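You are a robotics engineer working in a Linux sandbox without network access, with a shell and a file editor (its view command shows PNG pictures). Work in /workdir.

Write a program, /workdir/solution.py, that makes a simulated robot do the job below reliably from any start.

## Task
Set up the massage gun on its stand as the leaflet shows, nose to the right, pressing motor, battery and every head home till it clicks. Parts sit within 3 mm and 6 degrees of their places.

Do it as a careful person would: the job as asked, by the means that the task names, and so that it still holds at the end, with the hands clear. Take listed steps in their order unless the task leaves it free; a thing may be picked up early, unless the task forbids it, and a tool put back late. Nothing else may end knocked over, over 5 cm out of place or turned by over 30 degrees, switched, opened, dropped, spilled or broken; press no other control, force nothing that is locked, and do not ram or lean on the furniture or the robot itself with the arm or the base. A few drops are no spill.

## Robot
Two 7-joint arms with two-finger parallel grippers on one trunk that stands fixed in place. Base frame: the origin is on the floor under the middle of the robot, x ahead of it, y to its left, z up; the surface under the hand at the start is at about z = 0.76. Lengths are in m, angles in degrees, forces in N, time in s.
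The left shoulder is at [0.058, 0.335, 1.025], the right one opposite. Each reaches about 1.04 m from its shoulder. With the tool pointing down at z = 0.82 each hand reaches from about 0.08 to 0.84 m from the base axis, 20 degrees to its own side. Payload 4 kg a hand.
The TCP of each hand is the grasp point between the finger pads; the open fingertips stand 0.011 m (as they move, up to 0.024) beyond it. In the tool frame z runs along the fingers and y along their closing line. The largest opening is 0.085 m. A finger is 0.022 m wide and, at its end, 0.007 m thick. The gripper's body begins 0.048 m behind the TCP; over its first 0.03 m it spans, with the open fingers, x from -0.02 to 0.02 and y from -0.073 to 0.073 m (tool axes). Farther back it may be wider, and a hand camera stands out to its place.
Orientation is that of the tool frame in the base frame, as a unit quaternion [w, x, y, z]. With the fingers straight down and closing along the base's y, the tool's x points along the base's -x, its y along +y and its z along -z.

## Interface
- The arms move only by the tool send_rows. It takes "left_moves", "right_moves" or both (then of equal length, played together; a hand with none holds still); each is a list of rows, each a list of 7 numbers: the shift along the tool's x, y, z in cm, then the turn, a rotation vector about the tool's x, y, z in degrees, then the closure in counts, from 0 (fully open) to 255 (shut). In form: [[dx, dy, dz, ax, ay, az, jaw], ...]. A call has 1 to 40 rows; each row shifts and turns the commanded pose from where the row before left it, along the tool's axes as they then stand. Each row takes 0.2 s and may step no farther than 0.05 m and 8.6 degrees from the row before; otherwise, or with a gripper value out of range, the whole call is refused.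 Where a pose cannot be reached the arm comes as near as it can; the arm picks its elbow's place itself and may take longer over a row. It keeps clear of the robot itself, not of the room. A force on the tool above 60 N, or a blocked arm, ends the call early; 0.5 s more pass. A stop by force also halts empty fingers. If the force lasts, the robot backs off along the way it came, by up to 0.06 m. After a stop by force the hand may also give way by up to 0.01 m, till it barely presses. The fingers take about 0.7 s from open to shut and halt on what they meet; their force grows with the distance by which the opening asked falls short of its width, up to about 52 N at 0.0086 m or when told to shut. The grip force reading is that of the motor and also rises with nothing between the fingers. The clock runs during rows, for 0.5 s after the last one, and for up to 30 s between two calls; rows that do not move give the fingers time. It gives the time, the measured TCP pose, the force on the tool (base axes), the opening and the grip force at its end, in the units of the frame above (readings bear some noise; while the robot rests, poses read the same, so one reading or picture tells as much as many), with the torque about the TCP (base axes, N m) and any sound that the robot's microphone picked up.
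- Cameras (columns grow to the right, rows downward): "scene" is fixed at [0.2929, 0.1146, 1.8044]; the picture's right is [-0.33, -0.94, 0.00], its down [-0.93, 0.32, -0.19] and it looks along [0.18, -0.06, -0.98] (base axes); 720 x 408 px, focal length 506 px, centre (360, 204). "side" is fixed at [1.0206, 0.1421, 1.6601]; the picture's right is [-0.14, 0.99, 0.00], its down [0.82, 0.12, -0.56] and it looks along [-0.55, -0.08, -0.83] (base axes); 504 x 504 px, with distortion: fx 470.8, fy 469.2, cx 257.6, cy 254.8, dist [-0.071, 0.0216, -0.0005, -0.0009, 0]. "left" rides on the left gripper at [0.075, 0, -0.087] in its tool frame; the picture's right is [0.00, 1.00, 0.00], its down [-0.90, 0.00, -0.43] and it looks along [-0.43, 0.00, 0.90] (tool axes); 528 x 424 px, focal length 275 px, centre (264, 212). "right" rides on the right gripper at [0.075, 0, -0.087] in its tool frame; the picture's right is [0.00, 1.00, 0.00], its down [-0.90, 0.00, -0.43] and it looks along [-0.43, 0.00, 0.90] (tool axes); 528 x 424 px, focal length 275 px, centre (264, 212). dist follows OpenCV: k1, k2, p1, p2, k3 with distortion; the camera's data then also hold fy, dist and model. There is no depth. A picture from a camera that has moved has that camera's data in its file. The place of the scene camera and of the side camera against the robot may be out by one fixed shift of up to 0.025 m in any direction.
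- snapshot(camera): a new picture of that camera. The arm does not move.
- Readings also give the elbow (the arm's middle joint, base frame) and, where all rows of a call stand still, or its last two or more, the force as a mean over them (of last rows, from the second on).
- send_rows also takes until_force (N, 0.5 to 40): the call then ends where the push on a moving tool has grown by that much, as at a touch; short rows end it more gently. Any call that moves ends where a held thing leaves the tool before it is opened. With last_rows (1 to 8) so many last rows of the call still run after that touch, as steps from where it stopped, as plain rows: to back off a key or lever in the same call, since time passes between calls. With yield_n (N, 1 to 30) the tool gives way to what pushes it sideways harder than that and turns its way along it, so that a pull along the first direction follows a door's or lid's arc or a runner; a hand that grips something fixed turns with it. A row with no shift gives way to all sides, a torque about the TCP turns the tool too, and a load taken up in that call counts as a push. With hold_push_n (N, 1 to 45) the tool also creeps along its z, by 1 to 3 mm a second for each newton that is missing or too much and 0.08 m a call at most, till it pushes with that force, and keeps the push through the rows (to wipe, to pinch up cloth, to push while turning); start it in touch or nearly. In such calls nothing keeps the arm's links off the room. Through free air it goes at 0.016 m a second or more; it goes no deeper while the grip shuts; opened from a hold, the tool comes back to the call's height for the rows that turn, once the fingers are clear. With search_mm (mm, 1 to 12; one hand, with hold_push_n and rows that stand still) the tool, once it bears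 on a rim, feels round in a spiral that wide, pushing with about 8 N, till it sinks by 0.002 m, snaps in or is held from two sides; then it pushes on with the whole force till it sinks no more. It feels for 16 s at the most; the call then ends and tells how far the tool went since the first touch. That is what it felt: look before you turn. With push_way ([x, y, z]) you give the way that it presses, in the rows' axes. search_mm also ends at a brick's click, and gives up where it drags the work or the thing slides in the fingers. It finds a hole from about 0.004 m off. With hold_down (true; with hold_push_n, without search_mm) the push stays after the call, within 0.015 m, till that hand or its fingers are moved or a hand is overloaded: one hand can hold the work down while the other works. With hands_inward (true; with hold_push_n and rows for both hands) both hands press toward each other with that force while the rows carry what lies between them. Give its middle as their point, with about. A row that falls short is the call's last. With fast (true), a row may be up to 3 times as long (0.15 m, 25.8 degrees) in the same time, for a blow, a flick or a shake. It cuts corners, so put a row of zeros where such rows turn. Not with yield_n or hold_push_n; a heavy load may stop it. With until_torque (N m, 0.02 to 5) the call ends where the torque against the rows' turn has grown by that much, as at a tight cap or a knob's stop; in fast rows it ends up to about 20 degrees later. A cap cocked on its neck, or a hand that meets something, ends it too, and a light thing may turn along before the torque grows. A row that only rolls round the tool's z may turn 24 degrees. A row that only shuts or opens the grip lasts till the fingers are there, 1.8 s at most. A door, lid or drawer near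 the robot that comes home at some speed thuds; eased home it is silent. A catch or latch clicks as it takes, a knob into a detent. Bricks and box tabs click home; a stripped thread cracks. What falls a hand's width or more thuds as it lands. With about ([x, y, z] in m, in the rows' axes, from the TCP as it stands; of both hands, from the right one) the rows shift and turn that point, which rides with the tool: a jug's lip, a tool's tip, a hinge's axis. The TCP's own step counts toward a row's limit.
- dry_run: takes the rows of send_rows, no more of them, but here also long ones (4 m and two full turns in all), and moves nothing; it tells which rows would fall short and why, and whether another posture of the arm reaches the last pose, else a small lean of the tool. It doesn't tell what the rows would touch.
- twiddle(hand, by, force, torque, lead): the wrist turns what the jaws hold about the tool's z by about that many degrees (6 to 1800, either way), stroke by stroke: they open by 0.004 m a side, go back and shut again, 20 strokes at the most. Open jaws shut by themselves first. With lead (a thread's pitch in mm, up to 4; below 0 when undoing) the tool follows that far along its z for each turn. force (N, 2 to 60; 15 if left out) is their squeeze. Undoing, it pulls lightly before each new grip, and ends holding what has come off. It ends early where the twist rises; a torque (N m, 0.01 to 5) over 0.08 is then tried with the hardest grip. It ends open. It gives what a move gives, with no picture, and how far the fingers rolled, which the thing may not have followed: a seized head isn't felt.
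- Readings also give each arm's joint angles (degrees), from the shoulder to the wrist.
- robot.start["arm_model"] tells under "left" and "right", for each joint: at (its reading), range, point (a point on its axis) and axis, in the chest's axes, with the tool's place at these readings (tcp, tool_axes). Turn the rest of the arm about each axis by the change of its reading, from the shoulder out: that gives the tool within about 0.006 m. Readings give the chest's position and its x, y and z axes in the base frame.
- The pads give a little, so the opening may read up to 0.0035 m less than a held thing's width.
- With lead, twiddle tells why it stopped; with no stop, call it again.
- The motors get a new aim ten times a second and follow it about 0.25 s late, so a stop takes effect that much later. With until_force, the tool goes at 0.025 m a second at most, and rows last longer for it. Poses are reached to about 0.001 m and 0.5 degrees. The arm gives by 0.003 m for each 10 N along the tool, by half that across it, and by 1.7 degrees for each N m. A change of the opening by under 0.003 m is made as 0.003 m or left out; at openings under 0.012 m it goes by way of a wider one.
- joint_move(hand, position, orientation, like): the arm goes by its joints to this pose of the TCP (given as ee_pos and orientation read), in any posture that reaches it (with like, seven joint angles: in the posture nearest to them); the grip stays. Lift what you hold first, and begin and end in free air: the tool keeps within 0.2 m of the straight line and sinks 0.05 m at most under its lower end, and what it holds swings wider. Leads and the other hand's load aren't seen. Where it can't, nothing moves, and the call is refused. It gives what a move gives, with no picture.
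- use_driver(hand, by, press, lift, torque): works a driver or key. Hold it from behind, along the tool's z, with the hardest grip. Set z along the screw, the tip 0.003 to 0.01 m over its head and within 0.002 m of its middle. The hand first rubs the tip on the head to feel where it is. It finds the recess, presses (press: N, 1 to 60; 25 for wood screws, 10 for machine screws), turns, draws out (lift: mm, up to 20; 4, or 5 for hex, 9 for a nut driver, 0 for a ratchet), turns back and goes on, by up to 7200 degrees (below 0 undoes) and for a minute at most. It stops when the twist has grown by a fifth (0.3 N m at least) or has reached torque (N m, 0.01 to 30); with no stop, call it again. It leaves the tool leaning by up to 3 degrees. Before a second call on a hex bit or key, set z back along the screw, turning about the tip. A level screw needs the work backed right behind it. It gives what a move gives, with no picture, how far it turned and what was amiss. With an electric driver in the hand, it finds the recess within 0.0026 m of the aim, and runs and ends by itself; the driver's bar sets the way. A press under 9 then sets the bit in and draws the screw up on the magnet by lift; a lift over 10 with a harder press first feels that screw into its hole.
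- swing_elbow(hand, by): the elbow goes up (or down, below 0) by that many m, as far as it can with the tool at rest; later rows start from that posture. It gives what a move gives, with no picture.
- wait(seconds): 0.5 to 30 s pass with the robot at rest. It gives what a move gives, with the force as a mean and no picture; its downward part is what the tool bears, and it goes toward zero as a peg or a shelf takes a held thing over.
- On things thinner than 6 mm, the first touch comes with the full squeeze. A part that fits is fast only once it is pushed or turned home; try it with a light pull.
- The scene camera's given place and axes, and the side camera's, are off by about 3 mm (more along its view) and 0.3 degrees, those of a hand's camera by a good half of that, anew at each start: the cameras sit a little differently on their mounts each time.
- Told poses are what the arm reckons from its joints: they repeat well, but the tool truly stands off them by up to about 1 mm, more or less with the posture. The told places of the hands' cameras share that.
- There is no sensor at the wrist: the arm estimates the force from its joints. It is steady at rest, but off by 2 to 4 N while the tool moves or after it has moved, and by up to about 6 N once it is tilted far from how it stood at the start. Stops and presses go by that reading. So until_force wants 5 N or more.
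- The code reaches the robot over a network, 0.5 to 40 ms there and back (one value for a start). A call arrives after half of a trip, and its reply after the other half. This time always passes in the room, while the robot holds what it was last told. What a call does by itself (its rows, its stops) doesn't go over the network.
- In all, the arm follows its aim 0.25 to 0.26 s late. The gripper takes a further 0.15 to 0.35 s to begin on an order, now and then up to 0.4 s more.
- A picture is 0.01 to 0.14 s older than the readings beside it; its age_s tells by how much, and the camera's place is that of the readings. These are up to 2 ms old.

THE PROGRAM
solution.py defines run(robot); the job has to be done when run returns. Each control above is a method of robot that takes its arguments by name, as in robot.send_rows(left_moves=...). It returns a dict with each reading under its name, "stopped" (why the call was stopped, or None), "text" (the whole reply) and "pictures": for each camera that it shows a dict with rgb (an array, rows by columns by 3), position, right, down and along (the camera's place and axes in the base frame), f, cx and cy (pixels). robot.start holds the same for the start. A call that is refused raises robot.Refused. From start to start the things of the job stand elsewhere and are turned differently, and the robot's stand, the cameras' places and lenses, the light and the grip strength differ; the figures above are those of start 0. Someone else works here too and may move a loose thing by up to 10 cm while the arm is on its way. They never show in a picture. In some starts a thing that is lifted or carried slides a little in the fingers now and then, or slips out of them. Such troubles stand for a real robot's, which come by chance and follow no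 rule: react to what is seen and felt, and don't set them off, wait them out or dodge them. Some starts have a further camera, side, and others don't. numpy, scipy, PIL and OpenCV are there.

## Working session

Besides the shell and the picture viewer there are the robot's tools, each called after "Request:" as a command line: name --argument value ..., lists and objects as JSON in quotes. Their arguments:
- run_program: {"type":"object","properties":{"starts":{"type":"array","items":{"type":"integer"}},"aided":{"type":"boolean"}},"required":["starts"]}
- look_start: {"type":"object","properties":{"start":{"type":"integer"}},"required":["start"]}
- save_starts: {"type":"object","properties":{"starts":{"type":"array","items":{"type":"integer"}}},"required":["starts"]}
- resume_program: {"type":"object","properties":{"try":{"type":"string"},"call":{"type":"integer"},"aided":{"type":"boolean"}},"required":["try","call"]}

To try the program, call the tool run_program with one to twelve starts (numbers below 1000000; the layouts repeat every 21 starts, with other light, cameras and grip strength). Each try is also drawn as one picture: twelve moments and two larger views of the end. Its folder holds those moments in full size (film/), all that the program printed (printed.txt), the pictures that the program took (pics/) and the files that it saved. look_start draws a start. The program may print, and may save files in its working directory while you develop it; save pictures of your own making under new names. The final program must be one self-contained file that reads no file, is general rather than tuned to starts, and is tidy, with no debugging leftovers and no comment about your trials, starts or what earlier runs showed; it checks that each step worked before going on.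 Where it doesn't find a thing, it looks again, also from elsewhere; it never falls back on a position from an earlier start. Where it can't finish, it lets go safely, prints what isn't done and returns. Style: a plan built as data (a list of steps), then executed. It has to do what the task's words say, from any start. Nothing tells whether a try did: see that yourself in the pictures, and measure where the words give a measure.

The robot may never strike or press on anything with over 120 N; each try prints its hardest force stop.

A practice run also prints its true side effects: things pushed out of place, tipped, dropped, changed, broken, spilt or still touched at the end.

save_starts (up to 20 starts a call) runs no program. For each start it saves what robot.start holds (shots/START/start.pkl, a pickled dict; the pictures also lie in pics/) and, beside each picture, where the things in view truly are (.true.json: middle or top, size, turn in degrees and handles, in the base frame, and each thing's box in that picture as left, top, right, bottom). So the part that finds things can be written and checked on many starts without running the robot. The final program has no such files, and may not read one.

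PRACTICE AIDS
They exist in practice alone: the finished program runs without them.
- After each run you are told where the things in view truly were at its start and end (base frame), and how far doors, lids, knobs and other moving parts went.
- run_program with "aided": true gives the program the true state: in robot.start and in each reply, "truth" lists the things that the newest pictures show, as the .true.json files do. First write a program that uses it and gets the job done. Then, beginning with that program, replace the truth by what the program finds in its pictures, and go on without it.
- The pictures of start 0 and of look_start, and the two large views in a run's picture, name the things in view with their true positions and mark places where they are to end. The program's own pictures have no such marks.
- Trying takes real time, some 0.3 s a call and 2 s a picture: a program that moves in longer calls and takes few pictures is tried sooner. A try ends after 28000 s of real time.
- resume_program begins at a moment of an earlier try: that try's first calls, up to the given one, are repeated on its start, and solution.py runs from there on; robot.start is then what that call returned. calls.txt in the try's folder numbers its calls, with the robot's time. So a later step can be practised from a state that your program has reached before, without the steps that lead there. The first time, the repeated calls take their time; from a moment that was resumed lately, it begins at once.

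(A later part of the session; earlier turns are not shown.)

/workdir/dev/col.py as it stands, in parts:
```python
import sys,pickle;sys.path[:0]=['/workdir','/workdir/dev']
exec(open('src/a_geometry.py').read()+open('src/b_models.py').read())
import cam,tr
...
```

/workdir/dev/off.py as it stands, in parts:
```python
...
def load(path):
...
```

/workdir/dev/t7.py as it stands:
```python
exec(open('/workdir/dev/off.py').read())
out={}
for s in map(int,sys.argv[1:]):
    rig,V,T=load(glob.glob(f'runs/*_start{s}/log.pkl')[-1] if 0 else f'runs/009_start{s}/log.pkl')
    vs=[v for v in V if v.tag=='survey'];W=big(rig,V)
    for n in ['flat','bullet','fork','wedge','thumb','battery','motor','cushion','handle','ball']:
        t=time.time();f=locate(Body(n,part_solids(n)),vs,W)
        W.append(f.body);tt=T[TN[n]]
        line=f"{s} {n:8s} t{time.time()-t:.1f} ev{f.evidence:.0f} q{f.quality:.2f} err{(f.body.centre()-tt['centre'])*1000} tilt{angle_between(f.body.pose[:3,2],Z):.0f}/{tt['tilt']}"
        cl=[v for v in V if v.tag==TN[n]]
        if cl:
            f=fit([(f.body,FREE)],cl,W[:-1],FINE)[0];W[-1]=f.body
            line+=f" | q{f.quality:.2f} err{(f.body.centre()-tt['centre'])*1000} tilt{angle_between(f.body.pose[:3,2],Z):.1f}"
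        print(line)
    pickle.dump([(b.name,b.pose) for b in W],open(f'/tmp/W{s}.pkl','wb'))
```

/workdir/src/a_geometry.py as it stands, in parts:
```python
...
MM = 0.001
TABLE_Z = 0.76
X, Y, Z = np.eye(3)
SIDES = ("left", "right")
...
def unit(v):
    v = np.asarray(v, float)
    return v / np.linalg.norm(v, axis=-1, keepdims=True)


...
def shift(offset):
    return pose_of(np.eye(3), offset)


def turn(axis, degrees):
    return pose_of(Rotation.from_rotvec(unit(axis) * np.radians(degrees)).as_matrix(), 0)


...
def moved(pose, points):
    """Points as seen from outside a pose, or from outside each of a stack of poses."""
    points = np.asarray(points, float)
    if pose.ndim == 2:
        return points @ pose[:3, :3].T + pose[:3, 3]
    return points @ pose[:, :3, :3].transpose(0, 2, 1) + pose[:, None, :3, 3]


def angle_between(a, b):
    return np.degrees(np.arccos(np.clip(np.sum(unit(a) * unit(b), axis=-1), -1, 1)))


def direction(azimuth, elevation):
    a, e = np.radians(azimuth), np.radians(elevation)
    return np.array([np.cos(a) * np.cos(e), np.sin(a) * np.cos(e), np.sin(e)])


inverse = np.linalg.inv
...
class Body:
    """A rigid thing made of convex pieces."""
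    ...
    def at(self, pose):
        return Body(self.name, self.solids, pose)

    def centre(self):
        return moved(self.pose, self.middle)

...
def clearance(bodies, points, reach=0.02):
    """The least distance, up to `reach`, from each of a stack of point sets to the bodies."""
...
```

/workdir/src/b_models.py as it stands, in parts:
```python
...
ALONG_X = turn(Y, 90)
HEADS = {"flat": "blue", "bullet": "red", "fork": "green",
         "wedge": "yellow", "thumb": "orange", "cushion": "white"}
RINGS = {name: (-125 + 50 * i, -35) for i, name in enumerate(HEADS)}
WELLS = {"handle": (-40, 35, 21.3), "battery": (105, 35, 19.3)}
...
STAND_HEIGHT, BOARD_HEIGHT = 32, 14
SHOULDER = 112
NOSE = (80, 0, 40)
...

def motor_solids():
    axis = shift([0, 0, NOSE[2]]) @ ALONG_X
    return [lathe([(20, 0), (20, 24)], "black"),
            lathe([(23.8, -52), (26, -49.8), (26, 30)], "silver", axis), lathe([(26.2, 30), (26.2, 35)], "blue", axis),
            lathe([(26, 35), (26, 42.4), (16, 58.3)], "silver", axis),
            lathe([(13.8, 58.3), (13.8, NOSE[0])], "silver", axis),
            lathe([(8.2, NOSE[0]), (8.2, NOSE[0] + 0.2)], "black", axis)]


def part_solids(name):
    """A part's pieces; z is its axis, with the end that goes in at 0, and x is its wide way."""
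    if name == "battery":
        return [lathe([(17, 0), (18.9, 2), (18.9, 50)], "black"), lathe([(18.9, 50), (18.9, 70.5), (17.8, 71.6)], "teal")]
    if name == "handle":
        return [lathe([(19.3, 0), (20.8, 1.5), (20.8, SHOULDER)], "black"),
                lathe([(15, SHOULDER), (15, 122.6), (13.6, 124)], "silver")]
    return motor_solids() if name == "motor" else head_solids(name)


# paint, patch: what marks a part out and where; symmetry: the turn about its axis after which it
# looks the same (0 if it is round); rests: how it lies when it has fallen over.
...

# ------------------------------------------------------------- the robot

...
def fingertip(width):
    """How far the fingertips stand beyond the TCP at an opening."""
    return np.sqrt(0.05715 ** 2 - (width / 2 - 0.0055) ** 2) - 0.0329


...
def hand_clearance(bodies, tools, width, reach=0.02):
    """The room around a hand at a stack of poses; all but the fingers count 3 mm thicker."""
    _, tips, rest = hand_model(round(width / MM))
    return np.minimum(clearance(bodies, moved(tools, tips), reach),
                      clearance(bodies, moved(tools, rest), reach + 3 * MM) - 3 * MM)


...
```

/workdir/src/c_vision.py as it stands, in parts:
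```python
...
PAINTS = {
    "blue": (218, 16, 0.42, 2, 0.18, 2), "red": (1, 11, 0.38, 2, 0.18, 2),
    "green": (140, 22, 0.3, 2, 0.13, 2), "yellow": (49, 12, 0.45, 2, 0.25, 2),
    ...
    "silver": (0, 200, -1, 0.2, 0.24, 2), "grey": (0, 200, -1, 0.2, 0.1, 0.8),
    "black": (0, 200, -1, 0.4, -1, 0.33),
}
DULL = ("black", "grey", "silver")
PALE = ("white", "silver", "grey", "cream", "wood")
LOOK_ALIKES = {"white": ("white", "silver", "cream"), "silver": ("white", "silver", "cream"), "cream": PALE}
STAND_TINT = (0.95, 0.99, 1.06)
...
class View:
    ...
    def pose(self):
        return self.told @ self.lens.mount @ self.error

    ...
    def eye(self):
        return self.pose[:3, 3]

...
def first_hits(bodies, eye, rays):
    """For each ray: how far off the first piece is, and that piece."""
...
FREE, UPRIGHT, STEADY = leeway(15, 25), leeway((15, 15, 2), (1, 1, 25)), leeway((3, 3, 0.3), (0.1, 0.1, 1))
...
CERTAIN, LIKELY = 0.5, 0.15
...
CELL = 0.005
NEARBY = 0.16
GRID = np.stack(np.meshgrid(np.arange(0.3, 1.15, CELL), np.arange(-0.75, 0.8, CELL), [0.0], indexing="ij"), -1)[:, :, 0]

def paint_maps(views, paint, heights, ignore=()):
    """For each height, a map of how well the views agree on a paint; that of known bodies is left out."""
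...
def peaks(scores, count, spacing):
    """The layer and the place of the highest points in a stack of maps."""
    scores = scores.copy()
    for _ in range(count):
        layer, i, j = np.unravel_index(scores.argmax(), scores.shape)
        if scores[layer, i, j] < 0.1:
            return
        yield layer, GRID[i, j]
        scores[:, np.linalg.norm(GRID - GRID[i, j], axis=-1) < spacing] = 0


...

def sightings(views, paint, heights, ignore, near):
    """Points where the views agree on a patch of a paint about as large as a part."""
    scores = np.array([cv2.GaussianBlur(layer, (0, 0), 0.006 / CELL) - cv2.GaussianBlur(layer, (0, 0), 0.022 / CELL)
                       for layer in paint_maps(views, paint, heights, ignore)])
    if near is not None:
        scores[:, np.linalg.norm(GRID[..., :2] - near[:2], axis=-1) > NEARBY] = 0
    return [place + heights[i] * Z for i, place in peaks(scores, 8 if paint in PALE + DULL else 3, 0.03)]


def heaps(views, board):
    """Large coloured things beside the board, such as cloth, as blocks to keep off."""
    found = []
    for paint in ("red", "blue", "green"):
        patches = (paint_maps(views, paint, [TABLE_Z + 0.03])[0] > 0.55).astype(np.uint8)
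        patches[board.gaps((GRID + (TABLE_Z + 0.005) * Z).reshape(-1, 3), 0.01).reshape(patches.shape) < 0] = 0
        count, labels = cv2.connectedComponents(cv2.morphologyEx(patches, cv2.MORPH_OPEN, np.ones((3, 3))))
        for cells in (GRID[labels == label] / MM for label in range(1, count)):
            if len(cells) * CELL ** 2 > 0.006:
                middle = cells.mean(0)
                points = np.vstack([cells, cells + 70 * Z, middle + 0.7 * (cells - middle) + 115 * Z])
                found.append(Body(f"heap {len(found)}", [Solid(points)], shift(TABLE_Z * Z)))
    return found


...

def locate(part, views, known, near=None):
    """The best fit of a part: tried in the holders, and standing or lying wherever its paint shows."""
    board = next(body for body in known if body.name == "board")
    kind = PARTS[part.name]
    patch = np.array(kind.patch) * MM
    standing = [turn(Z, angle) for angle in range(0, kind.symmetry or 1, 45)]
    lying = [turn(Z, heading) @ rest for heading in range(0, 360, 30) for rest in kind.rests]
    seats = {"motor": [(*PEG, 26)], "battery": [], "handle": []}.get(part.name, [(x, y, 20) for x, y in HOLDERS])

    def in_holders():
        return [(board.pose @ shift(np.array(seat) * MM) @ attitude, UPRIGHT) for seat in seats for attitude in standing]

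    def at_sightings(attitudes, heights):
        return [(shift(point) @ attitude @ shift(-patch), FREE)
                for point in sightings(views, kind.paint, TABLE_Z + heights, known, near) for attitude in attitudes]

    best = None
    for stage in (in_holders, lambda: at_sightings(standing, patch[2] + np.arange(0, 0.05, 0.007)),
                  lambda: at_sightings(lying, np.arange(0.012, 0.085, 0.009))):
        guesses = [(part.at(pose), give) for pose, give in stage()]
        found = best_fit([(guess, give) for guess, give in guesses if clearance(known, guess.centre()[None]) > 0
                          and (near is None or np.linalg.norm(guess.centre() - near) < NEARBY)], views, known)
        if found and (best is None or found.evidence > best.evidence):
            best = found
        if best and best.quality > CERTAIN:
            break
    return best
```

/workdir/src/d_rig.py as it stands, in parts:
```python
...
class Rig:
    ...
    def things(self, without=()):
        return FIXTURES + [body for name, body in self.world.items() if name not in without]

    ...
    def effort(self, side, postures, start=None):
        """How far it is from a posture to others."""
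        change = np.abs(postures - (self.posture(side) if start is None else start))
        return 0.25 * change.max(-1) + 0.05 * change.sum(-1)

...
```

View /workdir/v/a.png

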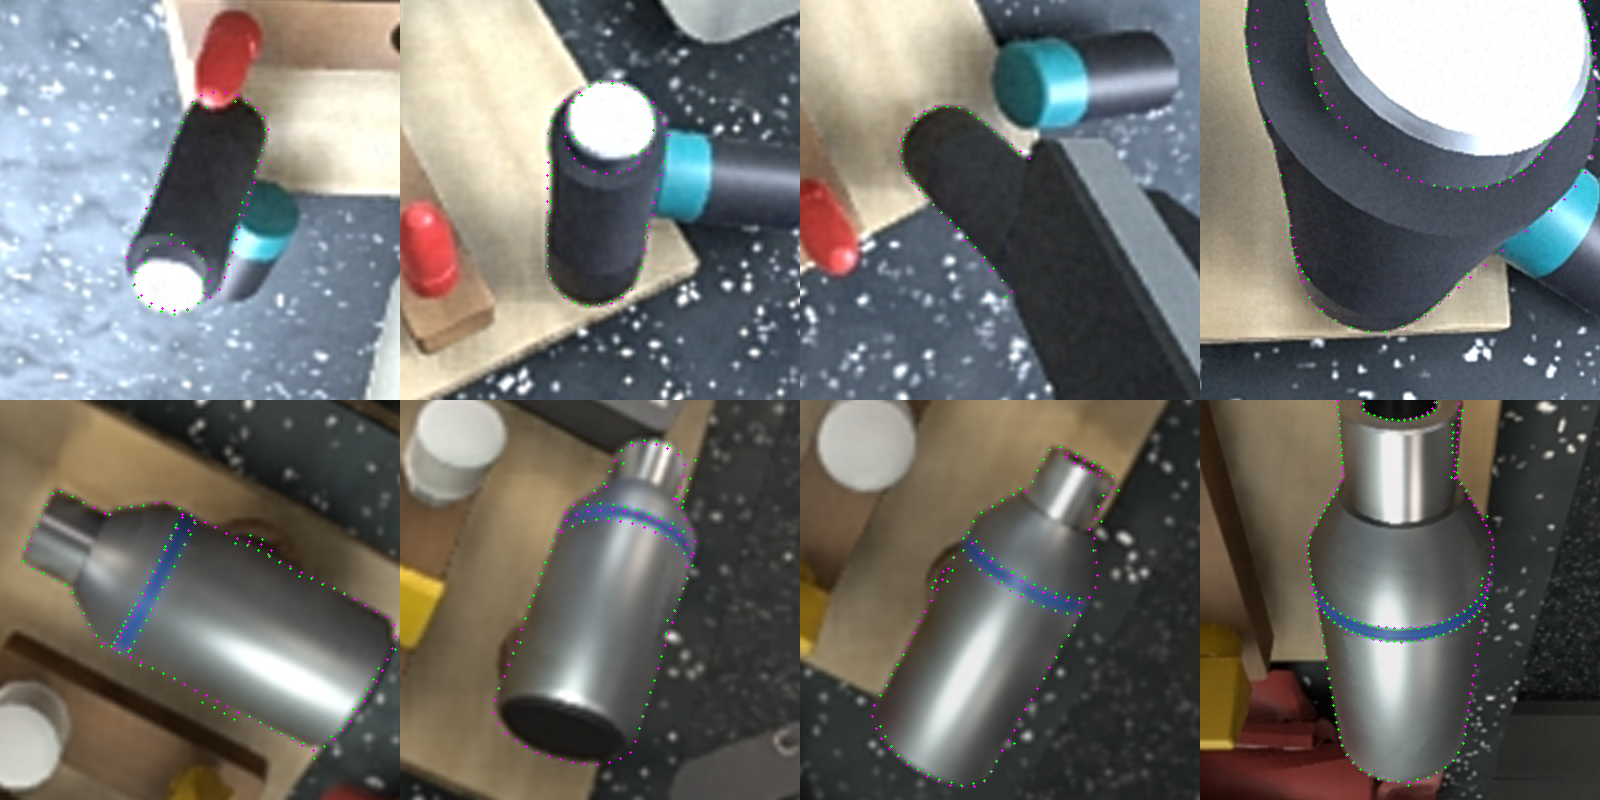

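```bash
cd /workdir/src && python3 - <<'EOF'
s=open('b_models.py').read()
a=s.index('def motor_solids');b=s.index('def part_solids')
s=s[:a]+s[a:b].replace('"silver"','"steel"')+s[b:]
open('b_models.py','w').write(s)
s=open('c_vision.py').read()
s=s.replace('"blue": (218, 16, 0.42,','"blue": (218, 16, 0.37,')
s=s.replace('''    "black": (0, 200, -1, 0.4, -1, 0.33),''','''    "steel": (0, 200, -1, 0.27, 0.06, 2), "black": (0, 200, -1, 0.4, -1, 0.37),''')
s=s.replace('DULL = ("black", "grey", "silver")','DULL = ("black", "grey", "silver", "steel")')
s=s.replace('''LOOK_ALIKES = {"white": ("white", "silver", "cream"), "silver": ("white", "silver", "cream"), "cream": PALE}''','''BRIGHT = ("white", "silver", "steel", "cream")
LOOK_ALIKES = {"white": BRIGHT, "silver": BRIGHT, "cream": BRIGHT + ("grey", "wood")}''')
s=s.replace('''PALE = ("white", "silver", "grey", "cream", "wood")\n''','')
a=s.index('def sightings');b=s.index('def heaps')
s=s[:a]+'''def sightings(views, paint, heights, ignore, near, foot=0):
    """Points where the views agree on a small patch of a paint, best with black `foot` m under it."""
    scores = np.array([cv2.GaussianBlur(layer, (0, 0), 0.006 / CELL) - cv2.GaussianBlur(layer, (0, 0), 0.022 / CELL)
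                       for layer in paint_maps(views, paint, heights, ignore)])
    if foot:
        scores *= 0.3 + 0.7 * np.minimum(*(paint_maps(views, "black", heights - share * foot) for share in (0.7, 1.3)))
    if near is not None:
        scores[:, np.linalg.norm(GRID[..., :2] - near[:2], axis=-1) > NEARBY] = 0
    count = 3 if paint not in BRIGHT + DULL else 16 if foot else 6
    return [place + heights[i] * Z for i, place in peaks(scores, count, 0.03)]


'''+s[b:]
s=s.replace('''    def at_sightings(attitudes, heights):
        return [(shift(point) @ attitude @ shift(-patch), FREE)
                for point in sightings(views, kind.paint, TABLE_Z + heights, known, near) for attitude in attitudes]

    best = None
    for stage in (in_holders, lambda: at_sightings(standing, patch[2] + np.arange(0, 0.05, 0.007)),
                  lambda: at_sightings(lying, np.arange(0.012, 0.085, 0.009))):
''','''    def at_sightings(attitudes, heights, foot=0):
        return [(shift(point) @ attitude @ shift(-patch), FREE) for attitude, point in itertools.product(
            attitudes, sightings(views, kind.paint, TABLE_Z + heights, known, near, foot))]

    def standing_free():
        foot = 0 if seats else patch[2] - part.solids[0].centre[2]
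        return at_sightings(standing, patch[2] + np.arange(0, 0.05, 0.007), foot)

    def fallen_over():
        return at_sightings(lying, np.arange(0.012, 0.085, 0.009))

    best = None
    for stage in (in_holders, standing_free, fallen_over):
''')
s=s.replace("if best and best.quality > CERTAIN:","if best and best.quality > (LIKELY if stage is in_holders and part.name == \"motor\" else CERTAIN):")
s=s.replace("np.arange(0.3, 1.15, CELL)","np.arange(0.35, 1.1, CELL)")
s=s.replace("scores[layer, i, j] < 0.1:","scores[layer, i, j] < 0.05:")
open('c_vision.py','w').write(s)
s=open('../dev/t7.py').read()
s=s.replace("'battery','motor','cushion','handle'","'motor','cushion','handle','battery'")
open('../dev/t7.py','w').write(s)
EOF
cd /workdir; (python3 dev/t7.py 0 1 > /tmp/o1 2>&1 &  python3 dev/t7.py 2 4 > /tmp/o2 2>&1; wait); cat /tmp/o1 /tmp/o2 | grep -E "motor|handle|battery|Error|line"
```

```text
0 motor    t0.7 ev100 q0.29 err[  0.85 -10.55   0.44] tilt0/0 | q0.40 err[  0.81 -10.25  -0.53] tilt1.1
0 handle   t3.0 ev167 q0.46 err[ 0.12 -0.34 -1.32] tilt0/0 | q0.41 err[-0.03 -0.65 -0.48] tilt0.1
0 battery  t1.5 ev88 q0.39 err[ 0.91 -0.17 -1.27] tilt90/90 | q0.54 err[ 0.71 -0.39 -1.09] tilt90.3
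1 motor    t0.7 ev162 q0.33 err[  0.36 -11.15   0.81] tilt0/0 | q0.46 err[  0.39 -11.29   0.23] tilt1.5
1 handle   t0.9 ev102 q0.56 err[ 0.2  -0.56  1.47] tilt0/0 | q0.30 err[-0.29  0.3   0.58] tilt0.0
1 battery  t1.5 ev46 q0.32 err[ 1.23 -1.    0.97] tilt77/77 | q0.21 err[-0.06 -0.44  1.8 ] tilt77.3
2 motor    t0.7 ev136 q0.31 err[ -0.67 -11.     0.17] tilt0/0 | q0.42 err[ -0.53 -10.56  -0.67] tilt1.3
2 handle   t3.2 ev107 q0.44 err[-0.46 -0.34  8.78] tilt0/0 | q0.11 err[-2.6   1.38  8.04] tilt3.1
2 battery  t1.6 ev95 q0.51 err[ 0.46 -0.74 -0.06] tilt90/90 | q0.62 err[ 0.08 -0.35  0.06] tilt90.8
4 motor    t0.7 ev152 q0.31 err[  0.23 -10.51   0.15] tilt1/0 | q0.41 err[  0.12 -10.73  -0.28] tilt1.1
4 handle   t3.2 ev80 q0.35 err[ 0.19  0.46 -0.53] tilt0/0 | q0.41 err[ 0.95  0.26 -1.31] tilt0.3
4 battery  t1.4 ev18 q0.21 err[ 0.19  0.75 -1.11] tilt89/90 | q0.38 err[ 0.87 -0.3  -1.29] tilt91.4
```

```bash
cd /workdir/src && python3 - <<'EOF'
s=open('c_vision.py').read()
s=s.replace('''    def at_sightings(attitudes, heights, foot=0):
        return [(shift(point) @ attitude @ shift(-patch), FREE) for attitude, point in itertools.product(
            attitudes, sightings(views, kind.paint, TABLE_Z + heights, known, near, foot))]

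    def standing_free():
        foot = 0 if seats else patch[2] - part.solids[0].centre[2]
        return at_sightings(standing, patch[2] + np.arange(0, 0.05, 0.007), foot)

    def fallen_over():
        return at_sightings(lying, np.arange(0.012, 0.085, 0.009))
''','''    def standing_free():
        foot = 0 if seats else patch[2] - part.solids[0].centre[2]
        points = sightings(views, kind.paint, TABLE_Z + patch[2] + np.arange(0, 0.05, 0.007), known, near, foot)
        feet = [point - patch[2] * Z for point in points] + [ground(point, known) for point in points if foot]
        return [(shift(point) @ attitude, UPRIGHT if i >= len(points) else FREE)
                for i, point in enumerate(feet) for attitude in standing]

    def fallen_over():
        points = sightings(views, kind.paint, TABLE_Z + np.arange(0.012, 0.085, 0.009), known, near)
        return [(shift(point) @ attitude @ shift(-patch), FREE) for point in points for attitude in lying]
''')
s=s.replace('''def locate(part''','''def ground(point, known):
    """The spot on the table, the board or the stand that lies under a point."""
    floors = [body for body in known if body.name in ("board", "stand")]
    depth = first_hits(floors, point, -Z[None])[0][0]
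    return point - min(depth, point[2] - TABLE_Z) * Z


def locate(part''')
open('c_vision.py','w').write(s)
s=open('b_models.py').read()
a=s.index('# paint, patch');b=s.index('# ------------------------------------------------------------- the robot')
s=s[:a]+'''# A hold is a place for the pads: its pose in the part, the turns about the axis at which
# the jaws can close on it, its width, and how unwelcome it is.
Hold = namedtuple("Hold", "pose spins width cost")
ANY_WAY, WIDE_WAY, THIN_WAY = tuple(range(0, 360, 15)), (90, 270), (0, 180)


def hold(height, spins, width, cost=0.0, roll=0):
    return Hold(shift(height * MM * Z) @ turn(X, roll), spins, width * MM, cost)


# paint, patch: what marks a part out and where; symmetry: the turn about its axis after which it
# looks the same (0 if it is round); rests: how it lies when it has fallen over.
Kind = namedtuple("Kind", "paint patch symmetry rests holds")
COLLAR = hold(21, ANY_WAY, 24, 0.6)
PARTS = {
    "battery": Kind("teal", (0, 0, 61), 0, [turn(X, 90)],
                    [hold(56, ANY_WAY, 37.8), hold(44, ANY_WAY, 37.8), hold(30, ANY_WAY, 37.8), hold(14, ANY_WAY, 37.8, 0.4)]),
    "handle": Kind("silver", (0, 0, 121), 0, [turn(X, 90)],
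                   [hold(96, ANY_WAY, 41.6), hold(75, ANY_WAY, 41.6), hold(40, ANY_WAY, 41.6, 0.3)]),
    "motor": Kind("silver", (5, 0, 45), 360, [turn(X, 102), turn(X, -102)],
                  [hold(40, THIN_WAY, 52, abs(roll) / 80, roll) for roll in (0, 15, -15, 30, -30, 60, -60, 90, -90)]),
    "ball": Kind("black", (0, 0, 53), 0, [turn(X, 73)], [hold(53, ANY_WAY, 45.6)]),
    "flat": Kind("blue", (0, 0, 44), 0, [turn(X, 75)], [hold(48, ANY_WAY, 37.8), COLLAR]),
    "bullet": Kind("red", (0, 0, 44), 0, [turn(X, 92)],
                   [hold(46, ANY_WAY, 22), hold(40, ANY_WAY, 24, 0.2), hold(52, ANY_WAY, 22, 0.3), COLLAR]),
    "fork": Kind("green", (0, 0, 42), 180, [turn(X, 100)],
                 [hold(50, WIDE_WAY, 35.6), hold(42, WIDE_WAY, 35.6, 0.1), hold(60, WIDE_WAY, 35, 0.2),
                  hold(46, THIN_WAY, 17.6, 0.4), hold(50, (70, 110, 250, 290), 36.5, 1.0), COLLAR]),
    "wedge": Kind("yellow", (0, 0, 44), 180, [turn(X, 103)],
                  [hold(48, WIDE_WAY, 34), hold(56, WIDE_WAY, 34, 0.1), COLLAR]),
    "thumb": Kind("orange", (0, 0, 44), 180, [turn(X, 93)],
                  [hold(50, WIDE_WAY, 28), hold(50, THIN_WAY, 21.3), COLLAR]),
    "cushion": Kind("white", (0, 0, 48), 0, [turn(X, 90)], [hold(47, ANY_WAY, 36), COLLAR]),
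}


'''+s[b:]
open('b_models.py','w').write(s)
EOF
cat > e_grasp.py <<'EOF'
# -------------------------------------------------------- choosing a grasp

BITES = {0.014: 0.0, 0.009: 0.12, 0.005: 0.35, 0.002: 0.7}
OPENINGS = {0.02: 0.0, 0.012: 0.25, 0.007: 0.7}
RELEASE = 0.005
BACK_OFF = 0.06

Style = namedtuple("Style", "grips width cost")
Move = namedtuple("Move", "cost side grip width opening lift goal")


@functools.lru_cache(maxsize=None)
def styles(name):
    """The ways to hold a part. Each has the tool's pose in the part for every turn about its axis."""
    part = [Body(name, part_solids(name), np.eye(4))]
    found = []
    for spot, tilt, bite in itertools.product(PARTS[name].holds, range(-135, 136, 15), BITES):
        approach = turn(Y, 180 + tilt) @ shift((bite - fingertip(spot.width)) * Z)
        grips = np.array([spot.pose @ turn(Z, angle) @ approach for angle in spot.spins])
        if hand_clearance(part, grips[:1], spot.width + 2 * MM, 0.005)[0] > 0.3 * MM:
            found.append(Style(grips, spot.width, spot.cost + BITES[bite] + 0.2 * (tilt / 45) ** 2))
    return sorted(found, key=lambda style: style.cost)


def backed_off(tools, up, distance=BACK_OFF):
    """Tool poses drawn back between the fingers' own way and `up`, with no sideways shift."""
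    closing = tools[..., :3, 1]
    way = up - closing * np.sum(up * closing, -1, keepdims=True) - tools[..., :3, 2]
    backed = tools.copy()
    backed[..., :3, 3] += distance * unit(way)
    return backed


def is_seated(part, bodies):
    """Whether a part reaches into a hole or over a peg, so that it only comes off along its axis."""
    return clearance(bodies, moved(part.pose, [0, 0, 0.002])[None], 0.005) < -0.005


def lift_for(part, bodies):
    """The shift that frees a part."""
    if is_seated(part, bodies):
        return BACK_OFF * part.pose[:3, 2]
    ways = np.array([Z] + [direction(azimuth, 65) for azimuth in range(0, 360, 45)])
    shares = np.array([0.012, 0.025, 0.04, 0.06])
    points = moved(part.pose, part.corners) + (ways[:, None] * shares[:, None])[:, :, None]
    room = np.minimum(clearance(bodies, points), 0.2 * shares).sum(1)
    return BACK_OFF * ways[np.argmax(room + 0.001 * ways[:, 2])]


def tightness(room, least):
    return np.where(room < least, np.inf, 1.5 * np.maximum(0, 1 - room / 0.008) ** 2)


class Planner:
    """Finds the hand and the grasp by which a part gets from where it is to a goal."""

    def __init__(self, rig, part, without=()):
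        self.rig, self.part = rig, part
        self.bodies = rig.things((part.name, *without))
        self.lift = lift_for(part, self.bodies)
        self.picks = {}

    def strains(self, *tool_stacks):
        """For each side, the easiest posture that serves all of a few nearby poses, and its strain."""
        found = {}
        for side, arm in self.rig.arms.items():
            solutions = [arm.postures(tools) for tools in tool_stacks]
            strain = np.max([strain for _, strain in solutions], axis=0)
            found[side] = solutions[0][0], 0.5 * strain
        return found

    def room(self, usable, checks):
        """The least room around the hand over (poses, opening) pairs, for the usable grips only."""
        room = np.where(usable, 0.01, -1.0)
        for tools, width in checks:
            live = room > 0
            if live.any():
                room[live] = np.minimum(room[live], hand_clearance(self.bodies, tools[live], width, 0.01))
        return room

    def pick(self, index):
        """For one style: each side's postures and costs of taking the part, and the opening to come with."""
        if index not in self.picks:
            style = styles(self.part.name)[index]
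            tools = self.part.pose @ style.grips
            above, lifted = backed_off(tools, Z), shift(self.lift) @ tools
            strains = self.strains(tools, above, lifted)
            usable = np.any([np.isfinite(strain).any(1) for _, strain in strains.values()], axis=0)
            shut = self.room(usable, [(shift(share * self.lift) @ tools, style.width) for share in (0, 0.3, 0.6)])
            shut[self.room(shut > 0, [(above, style.width + 0.02), (lifted, style.width)]) < 0.004] = -1
            costs = np.array([cost + tightness(np.minimum(shut, self.room(shut > 0, [
                (backed_off(tools, Z, back), style.width + extra) for back in (0, 0.012, 0.03)])), 0.0008)
                for extra, cost in OPENINGS.items()])
            openings = style.width + np.array(list(OPENINGS))[costs.argmin(0)]
            self.picks[index] = openings, {
                side: (postures, strain + costs.min(0)[:, None] + 0.3 * self.rig.effort(side, postures))
                for side, (postures, strain) in strains.items()}
        return self.picks[index]

    def put(self, style, goal, up):
        """For one style: each side's postures and costs of setting the part down at the goal."""
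        tools = goal @ style.grips
        hover, away = shift(BACK_OFF * up) @ tools, backed_off(tools, up)
        strains = self.strains(hover, tools, away)
        usable = np.any([np.isfinite(strain).any(1) for _, strain in strains.values()], axis=0)
        room = self.room(usable, [(backed_off(tools, up, back), style.width + RELEASE) for back in (0, 0.012, 0.03)]
                         + [(shift(rise * up) @ tools, style.width) for rise in (0.012, 0.03)])
        room[self.room(room > 0, [(hover, style.width), (away, style.width + RELEASE)]) < 0.005] = -1
        return {side: (postures, strain + tightness(room, 0.0003)[:, None])
                for side, (postures, strain) in strains.items()}

    def best(self, goal, up, sides=SIDES, avoid=()):
        """The cheapest move to the goal, or to a pose that looks the same; None if there is none."""
        symmetry = PARTS[self.part.name].symmetry
        best = None
        for index, style in enumerate(styles(self.part.name)):
            if best and style.cost + 0.5 > best.cost:
                break
            openings, picks = self.pick(index)
            if not any(np.isfinite(picks[side][1]).any() for side in sides):
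                continue
            puts = self.put(style, goal, up)
            count = len(style.grips)
            apart = (np.arange(count)[:, None] - np.arange(count)) * 360 / count
            mismatch = np.where(apart % symmetry == 0, 0, np.inf) if symmetry else np.zeros_like(apart)
            tools = self.part.pose @ style.grips
            for tried in avoid:
                mismatch[np.abs(tools - tried)[:, :3, :3].max((1, 2)) < 0.1] += 0.7
            for side in sides:
                (start, start_cost), (end, end_cost) = (
                    (postures[np.arange(count), costs.argmin(1)], costs.min(1))
                    for postures, costs in (picks[side], puts[side]))
                costs = (style.cost + start_cost[:, None] + end_cost + mismatch
                         + 0.5 * self.rig.effort(side, end, start[:, None]))
                i, j = np.unravel_index(costs.argmin(), costs.shape)
                if costs[i, j] < (best.cost if best else np.inf):
                    best = Move(costs[i, j], side, style.grips[i], style.width, openings[i], self.lift,
                                goal @ style.grips[j] @ inverse(style.grips[i]))
        return best


def place_of(name, world):
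    """Where a part belongs."""
    if name == "motor":
        seat = place_of("handle", world) @ shift(SHOULDER * MM * Z)
        return shift(0 * Z) @ seat
    if name == "ball":
        return world["motor"].pose @ shift((np.array(NOSE) - 18 * X) * MM) @ ALONG_X
    x, y = RINGS[name] if name in RINGS else WELLS[name][:2]
    return world["stand"].pose @ shift(np.array([x, y, STAND_HEIGHT - (18 if name in RINGS else 26)]) * MM)


EOF
cd /workdir; cat > dev/t10.py <<'EOF'
exec(open('/workdir/dev/off.py').read())
SOL={'stand':stand_solids,'board':board_solids,'box':box_solids,'leaflet':leaflet_solids}
def describe(m,part,goal):
    if m is None: return 'NONE'
    g=m.grip;t=part.pose@g;u=m.goal@g;c=g[:3,3]+g[:3,2]*fingertip(m.width)
    az=lambda v:np.degrees(np.arctan2(v[1],v[0]))
    return f"{m.side[0]} c{m.cost:.1f} phi{angle_between(-g[:3,2],Z):.0f} tip{(c*1000).round()} w{m.width*1000:.0f}+{(m.opening-m.width)*1000:.0f} pick tilt{angle_between(t[:3,2],-Z):.0f} az{az(t[:3,2]):.0f} put tilt{angle_between(u[:3,2],-Z):.0f} az{az(u[:3,2]):.0f} cam{u[2,0]:.1f}"
if __name__=='__main__':
  for s in map(int,sys.argv[1:]):
    rig,V,T=load(f'runs/009_start{s}/log.pkl')
    for n,p in pickle.load(open(f'/tmp/W{s}.pkl','rb')): rig.world[n]=Body(n,SOL[n]() if n in SOL else part_solids(n),p)
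    for n in ['battery','handle','motor','ball']+list(HEADS):
        t=time.time();part=rig.world[n];goal=place_of(n,rig.world);P=Planner(rig,part)
        m=P.best(goal,goal[:3,2],['right'] if n=='ball' else SIDES)
        print(s,f'{n:8s}',f'{time.time()-t:.1f}s',describe(m,part,goal),'' if m else ('pickable',sum(np.isfinite(P.pick(i)[1]['right'][1]).any() for i in range(len(styles(n))))),flush=True)
        rig.world[n]=part.at(goal)
EOF
(python3 dev/t7.py 2 > /tmp/o1 2>&1; python3 dev/t10.py 0 2 > /tmp/o1 2>&1 &  python3 dev/t10.py 1 4 > /tmp/o2 2>&1; wait); cat /tmp/o1 /tmp/o2
```

```text
0 battery  3.7s r c1.6 phi60 tip[-1. -4. 41.] w38+20 pick tilt31 az26 put tilt60 az104 cam0.9 
0 handle   0.3s l c0.3 phi0 tip[ 0.  0. 82.] w42+20 pick tilt0 az127 put tilt0 az139 cam0.0 
0 motor    0.3s l c0.3 phi0 tip[-0.  0. 26.] w52+20 pick tilt1 az10 put tilt0 az139 cam-0.0 
0 ball     1.4s r c0.9 phi45 tip[-10.   0.  43.] w46+20 pick tilt44 az78 put tilt52 az63 cam-0.6 
0 flat     1.2s NONE ('pickable', np.int64(0))
0 bullet   0.5s r c0.6 phi15 tip[ 2.  1. 37.] w22+20 pick tilt15 az-63 put tilt15 az-46 cam-0.3 
0 fork     2.1s NONE ('pickable', np.int64(0))
0 wedge    3.7s l c2.6 phi15 tip[ 0.  1. 54.] w34+20 pick tilt15 az89 put tilt15 az-1 cam-0.3 
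0 thumb    1.6s r c1.0 phi45 tip[ 6.  0. 44.] w21+20 pick tilt45 az4 put tilt45 az89 cam-0.7 
0 cushion  0.2s l c0.3 phi0 tip[-0.  0. 33.] w36+20 pick tilt0 az-76 put tilt0 az139 cam-0.0 
2 battery  5.4s r c2.3 phi60 tip[-0. -2. 43.] w38+20 pick tilt34 az-77 put tilt60 az-23 cam-0.9 
2 handle   0.1s r c0.3 phi0 tip[ 0.  0. 82.] w42+20 pick tilt3 az124 put tilt0 az-158 cam0.0 
2 motor    0.0s l c0.4 phi0 tip[-0.  0. 26.] w52+20 pick tilt1 az0 put tilt0 az-158 cam0.0 
2 ball     0.9s r c0.7 phi45 tip[-3. 10. 43.] w46+20 pick tilt45 az19 put tilt52 az108 cam0.6 
2 flat     0.1s r c0.2 phi0 tip[ 0.  0. 34.] w38+20 pick tilt0 az139 put tilt0 az-158 cam0.0 
2 bullet   0.3s r c0.6 phi15 tip[ 2.  1. 37.] w22+20 pick tilt15 az-62 put tilt15 az-54 cam-0.3 
2 fork     3.2s NONE ('pickable', np.int64(18))
2 wedge    3.8s l c2.6 phi15 tip[ 0.  1. 54.] w34+20 pick tilt15 az91 put tilt15 az-8 cam-0.3 
2 thumb    1.5s r c1.0 phi45 tip[ 6.  0. 44.] w21+20 pick tilt45 az-0 put tilt45 az82 cam-0.7 
2 cushion  0.1s l c0.2 phi0 tip[-0.  0. 33.] w36+20 pick tilt0 az-95 put tilt0 az-158 cam0.0 
1 battery  2.9s NONE ('pickable', np.int64(0))
1 handle   0.3s r c0.5 phi0 tip[ 0. -0. 82.] w42+20 pick tilt0 az7 put tilt0 az-165 cam0.0 
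1 motor    0.4s r c0.4 phi15 tip[-4.  0. 26.] w52+20 pick tilt15 az86 put tilt15 az92 cam0.3 
1 ball     0.9s r c0.8 phi45 tip[ 0. 10. 43.] w46+20 pick tilt45 az13 put tilt47 az106 cam0.7 
1 flat     1.4s l c2.2 phi75 tip[-1. -2. 47.] w38+20 pick tilt23 az1 put tilt75 az46 cam-1.0 
1 bullet   0.5s r c0.6 phi15 tip[ 2.  1. 37.] w22+20 pick tilt15 az-67 put tilt15 az-44 cam-0.3 
1 fork     2.8s l c2.0 phi75 tip[-0. -5. 41.] w36+20 pick tilt48 az10 put tilt75 az1 cam1.0 
1 wedge    3.9s l c2.6 phi15 tip[ 0.  1. 54.] w34+20 pick tilt15 az92 put tilt15 az1 cam-0.3 
1 thumb    1.6s r c1.0 phi45 tip[ 6.  0. 44.] w21+20 pick tilt45 az0 put tilt45 az91 cam-0.7 
1 cushion  0.5s r c0.6 phi15 tip[-3.  3. 33.] w36+20 pick tilt15 az48 put tilt15 az77 cam0.3 
4 battery  2.2s NONE ('pickable', np.int64(1))
4 handle   0.1s r c0.4 phi0 tip[ 0. -0. 82.] w42+20 pick tilt0 az-79 put tilt0 az167 cam0.0 
4 motor    0.1s r c0.6 phi15 tip[-4.  0. 26.] w52+20 pick tilt15 az96 put tilt15 az93 cam0.3 
4 ball     0.7s r c0.7 phi45 tip[-10.   3.  43.] w46+20 pick tilt45 az79 put tilt60 az57 cam-0.5 
4 flat     0.1s r c0.2 phi0 tip[ 0.  0. 34.] w38+20 pick tilt1 az-72 put tilt0 az167 cam0.0 
4 bullet   3.0s NONE ('pickable', np.int64(21))
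4 fork     0.4s r c0.7 phi15 tip[-0. -4. 36.] w36+20 pick tilt15 az-88 put tilt15 az2 cam-0.3 
4 wedge    3.8s l c2.6 phi15 tip[ 0.  1. 54.] w34+20 pick tilt15 az93 put tilt15 az2 cam-0.3 
4 thumb    1.4s r c1.0 phi45 tip[ 6.  0. 44.] w21+20 pick tilt45 az6 put tilt45 az92 cam-0.7 
4 cushion  0.4s r c0.5 phi15 tip[-3.  2. 33.] w36+20 pick tilt15 az61 put tilt15 az78 cam0.3 
```

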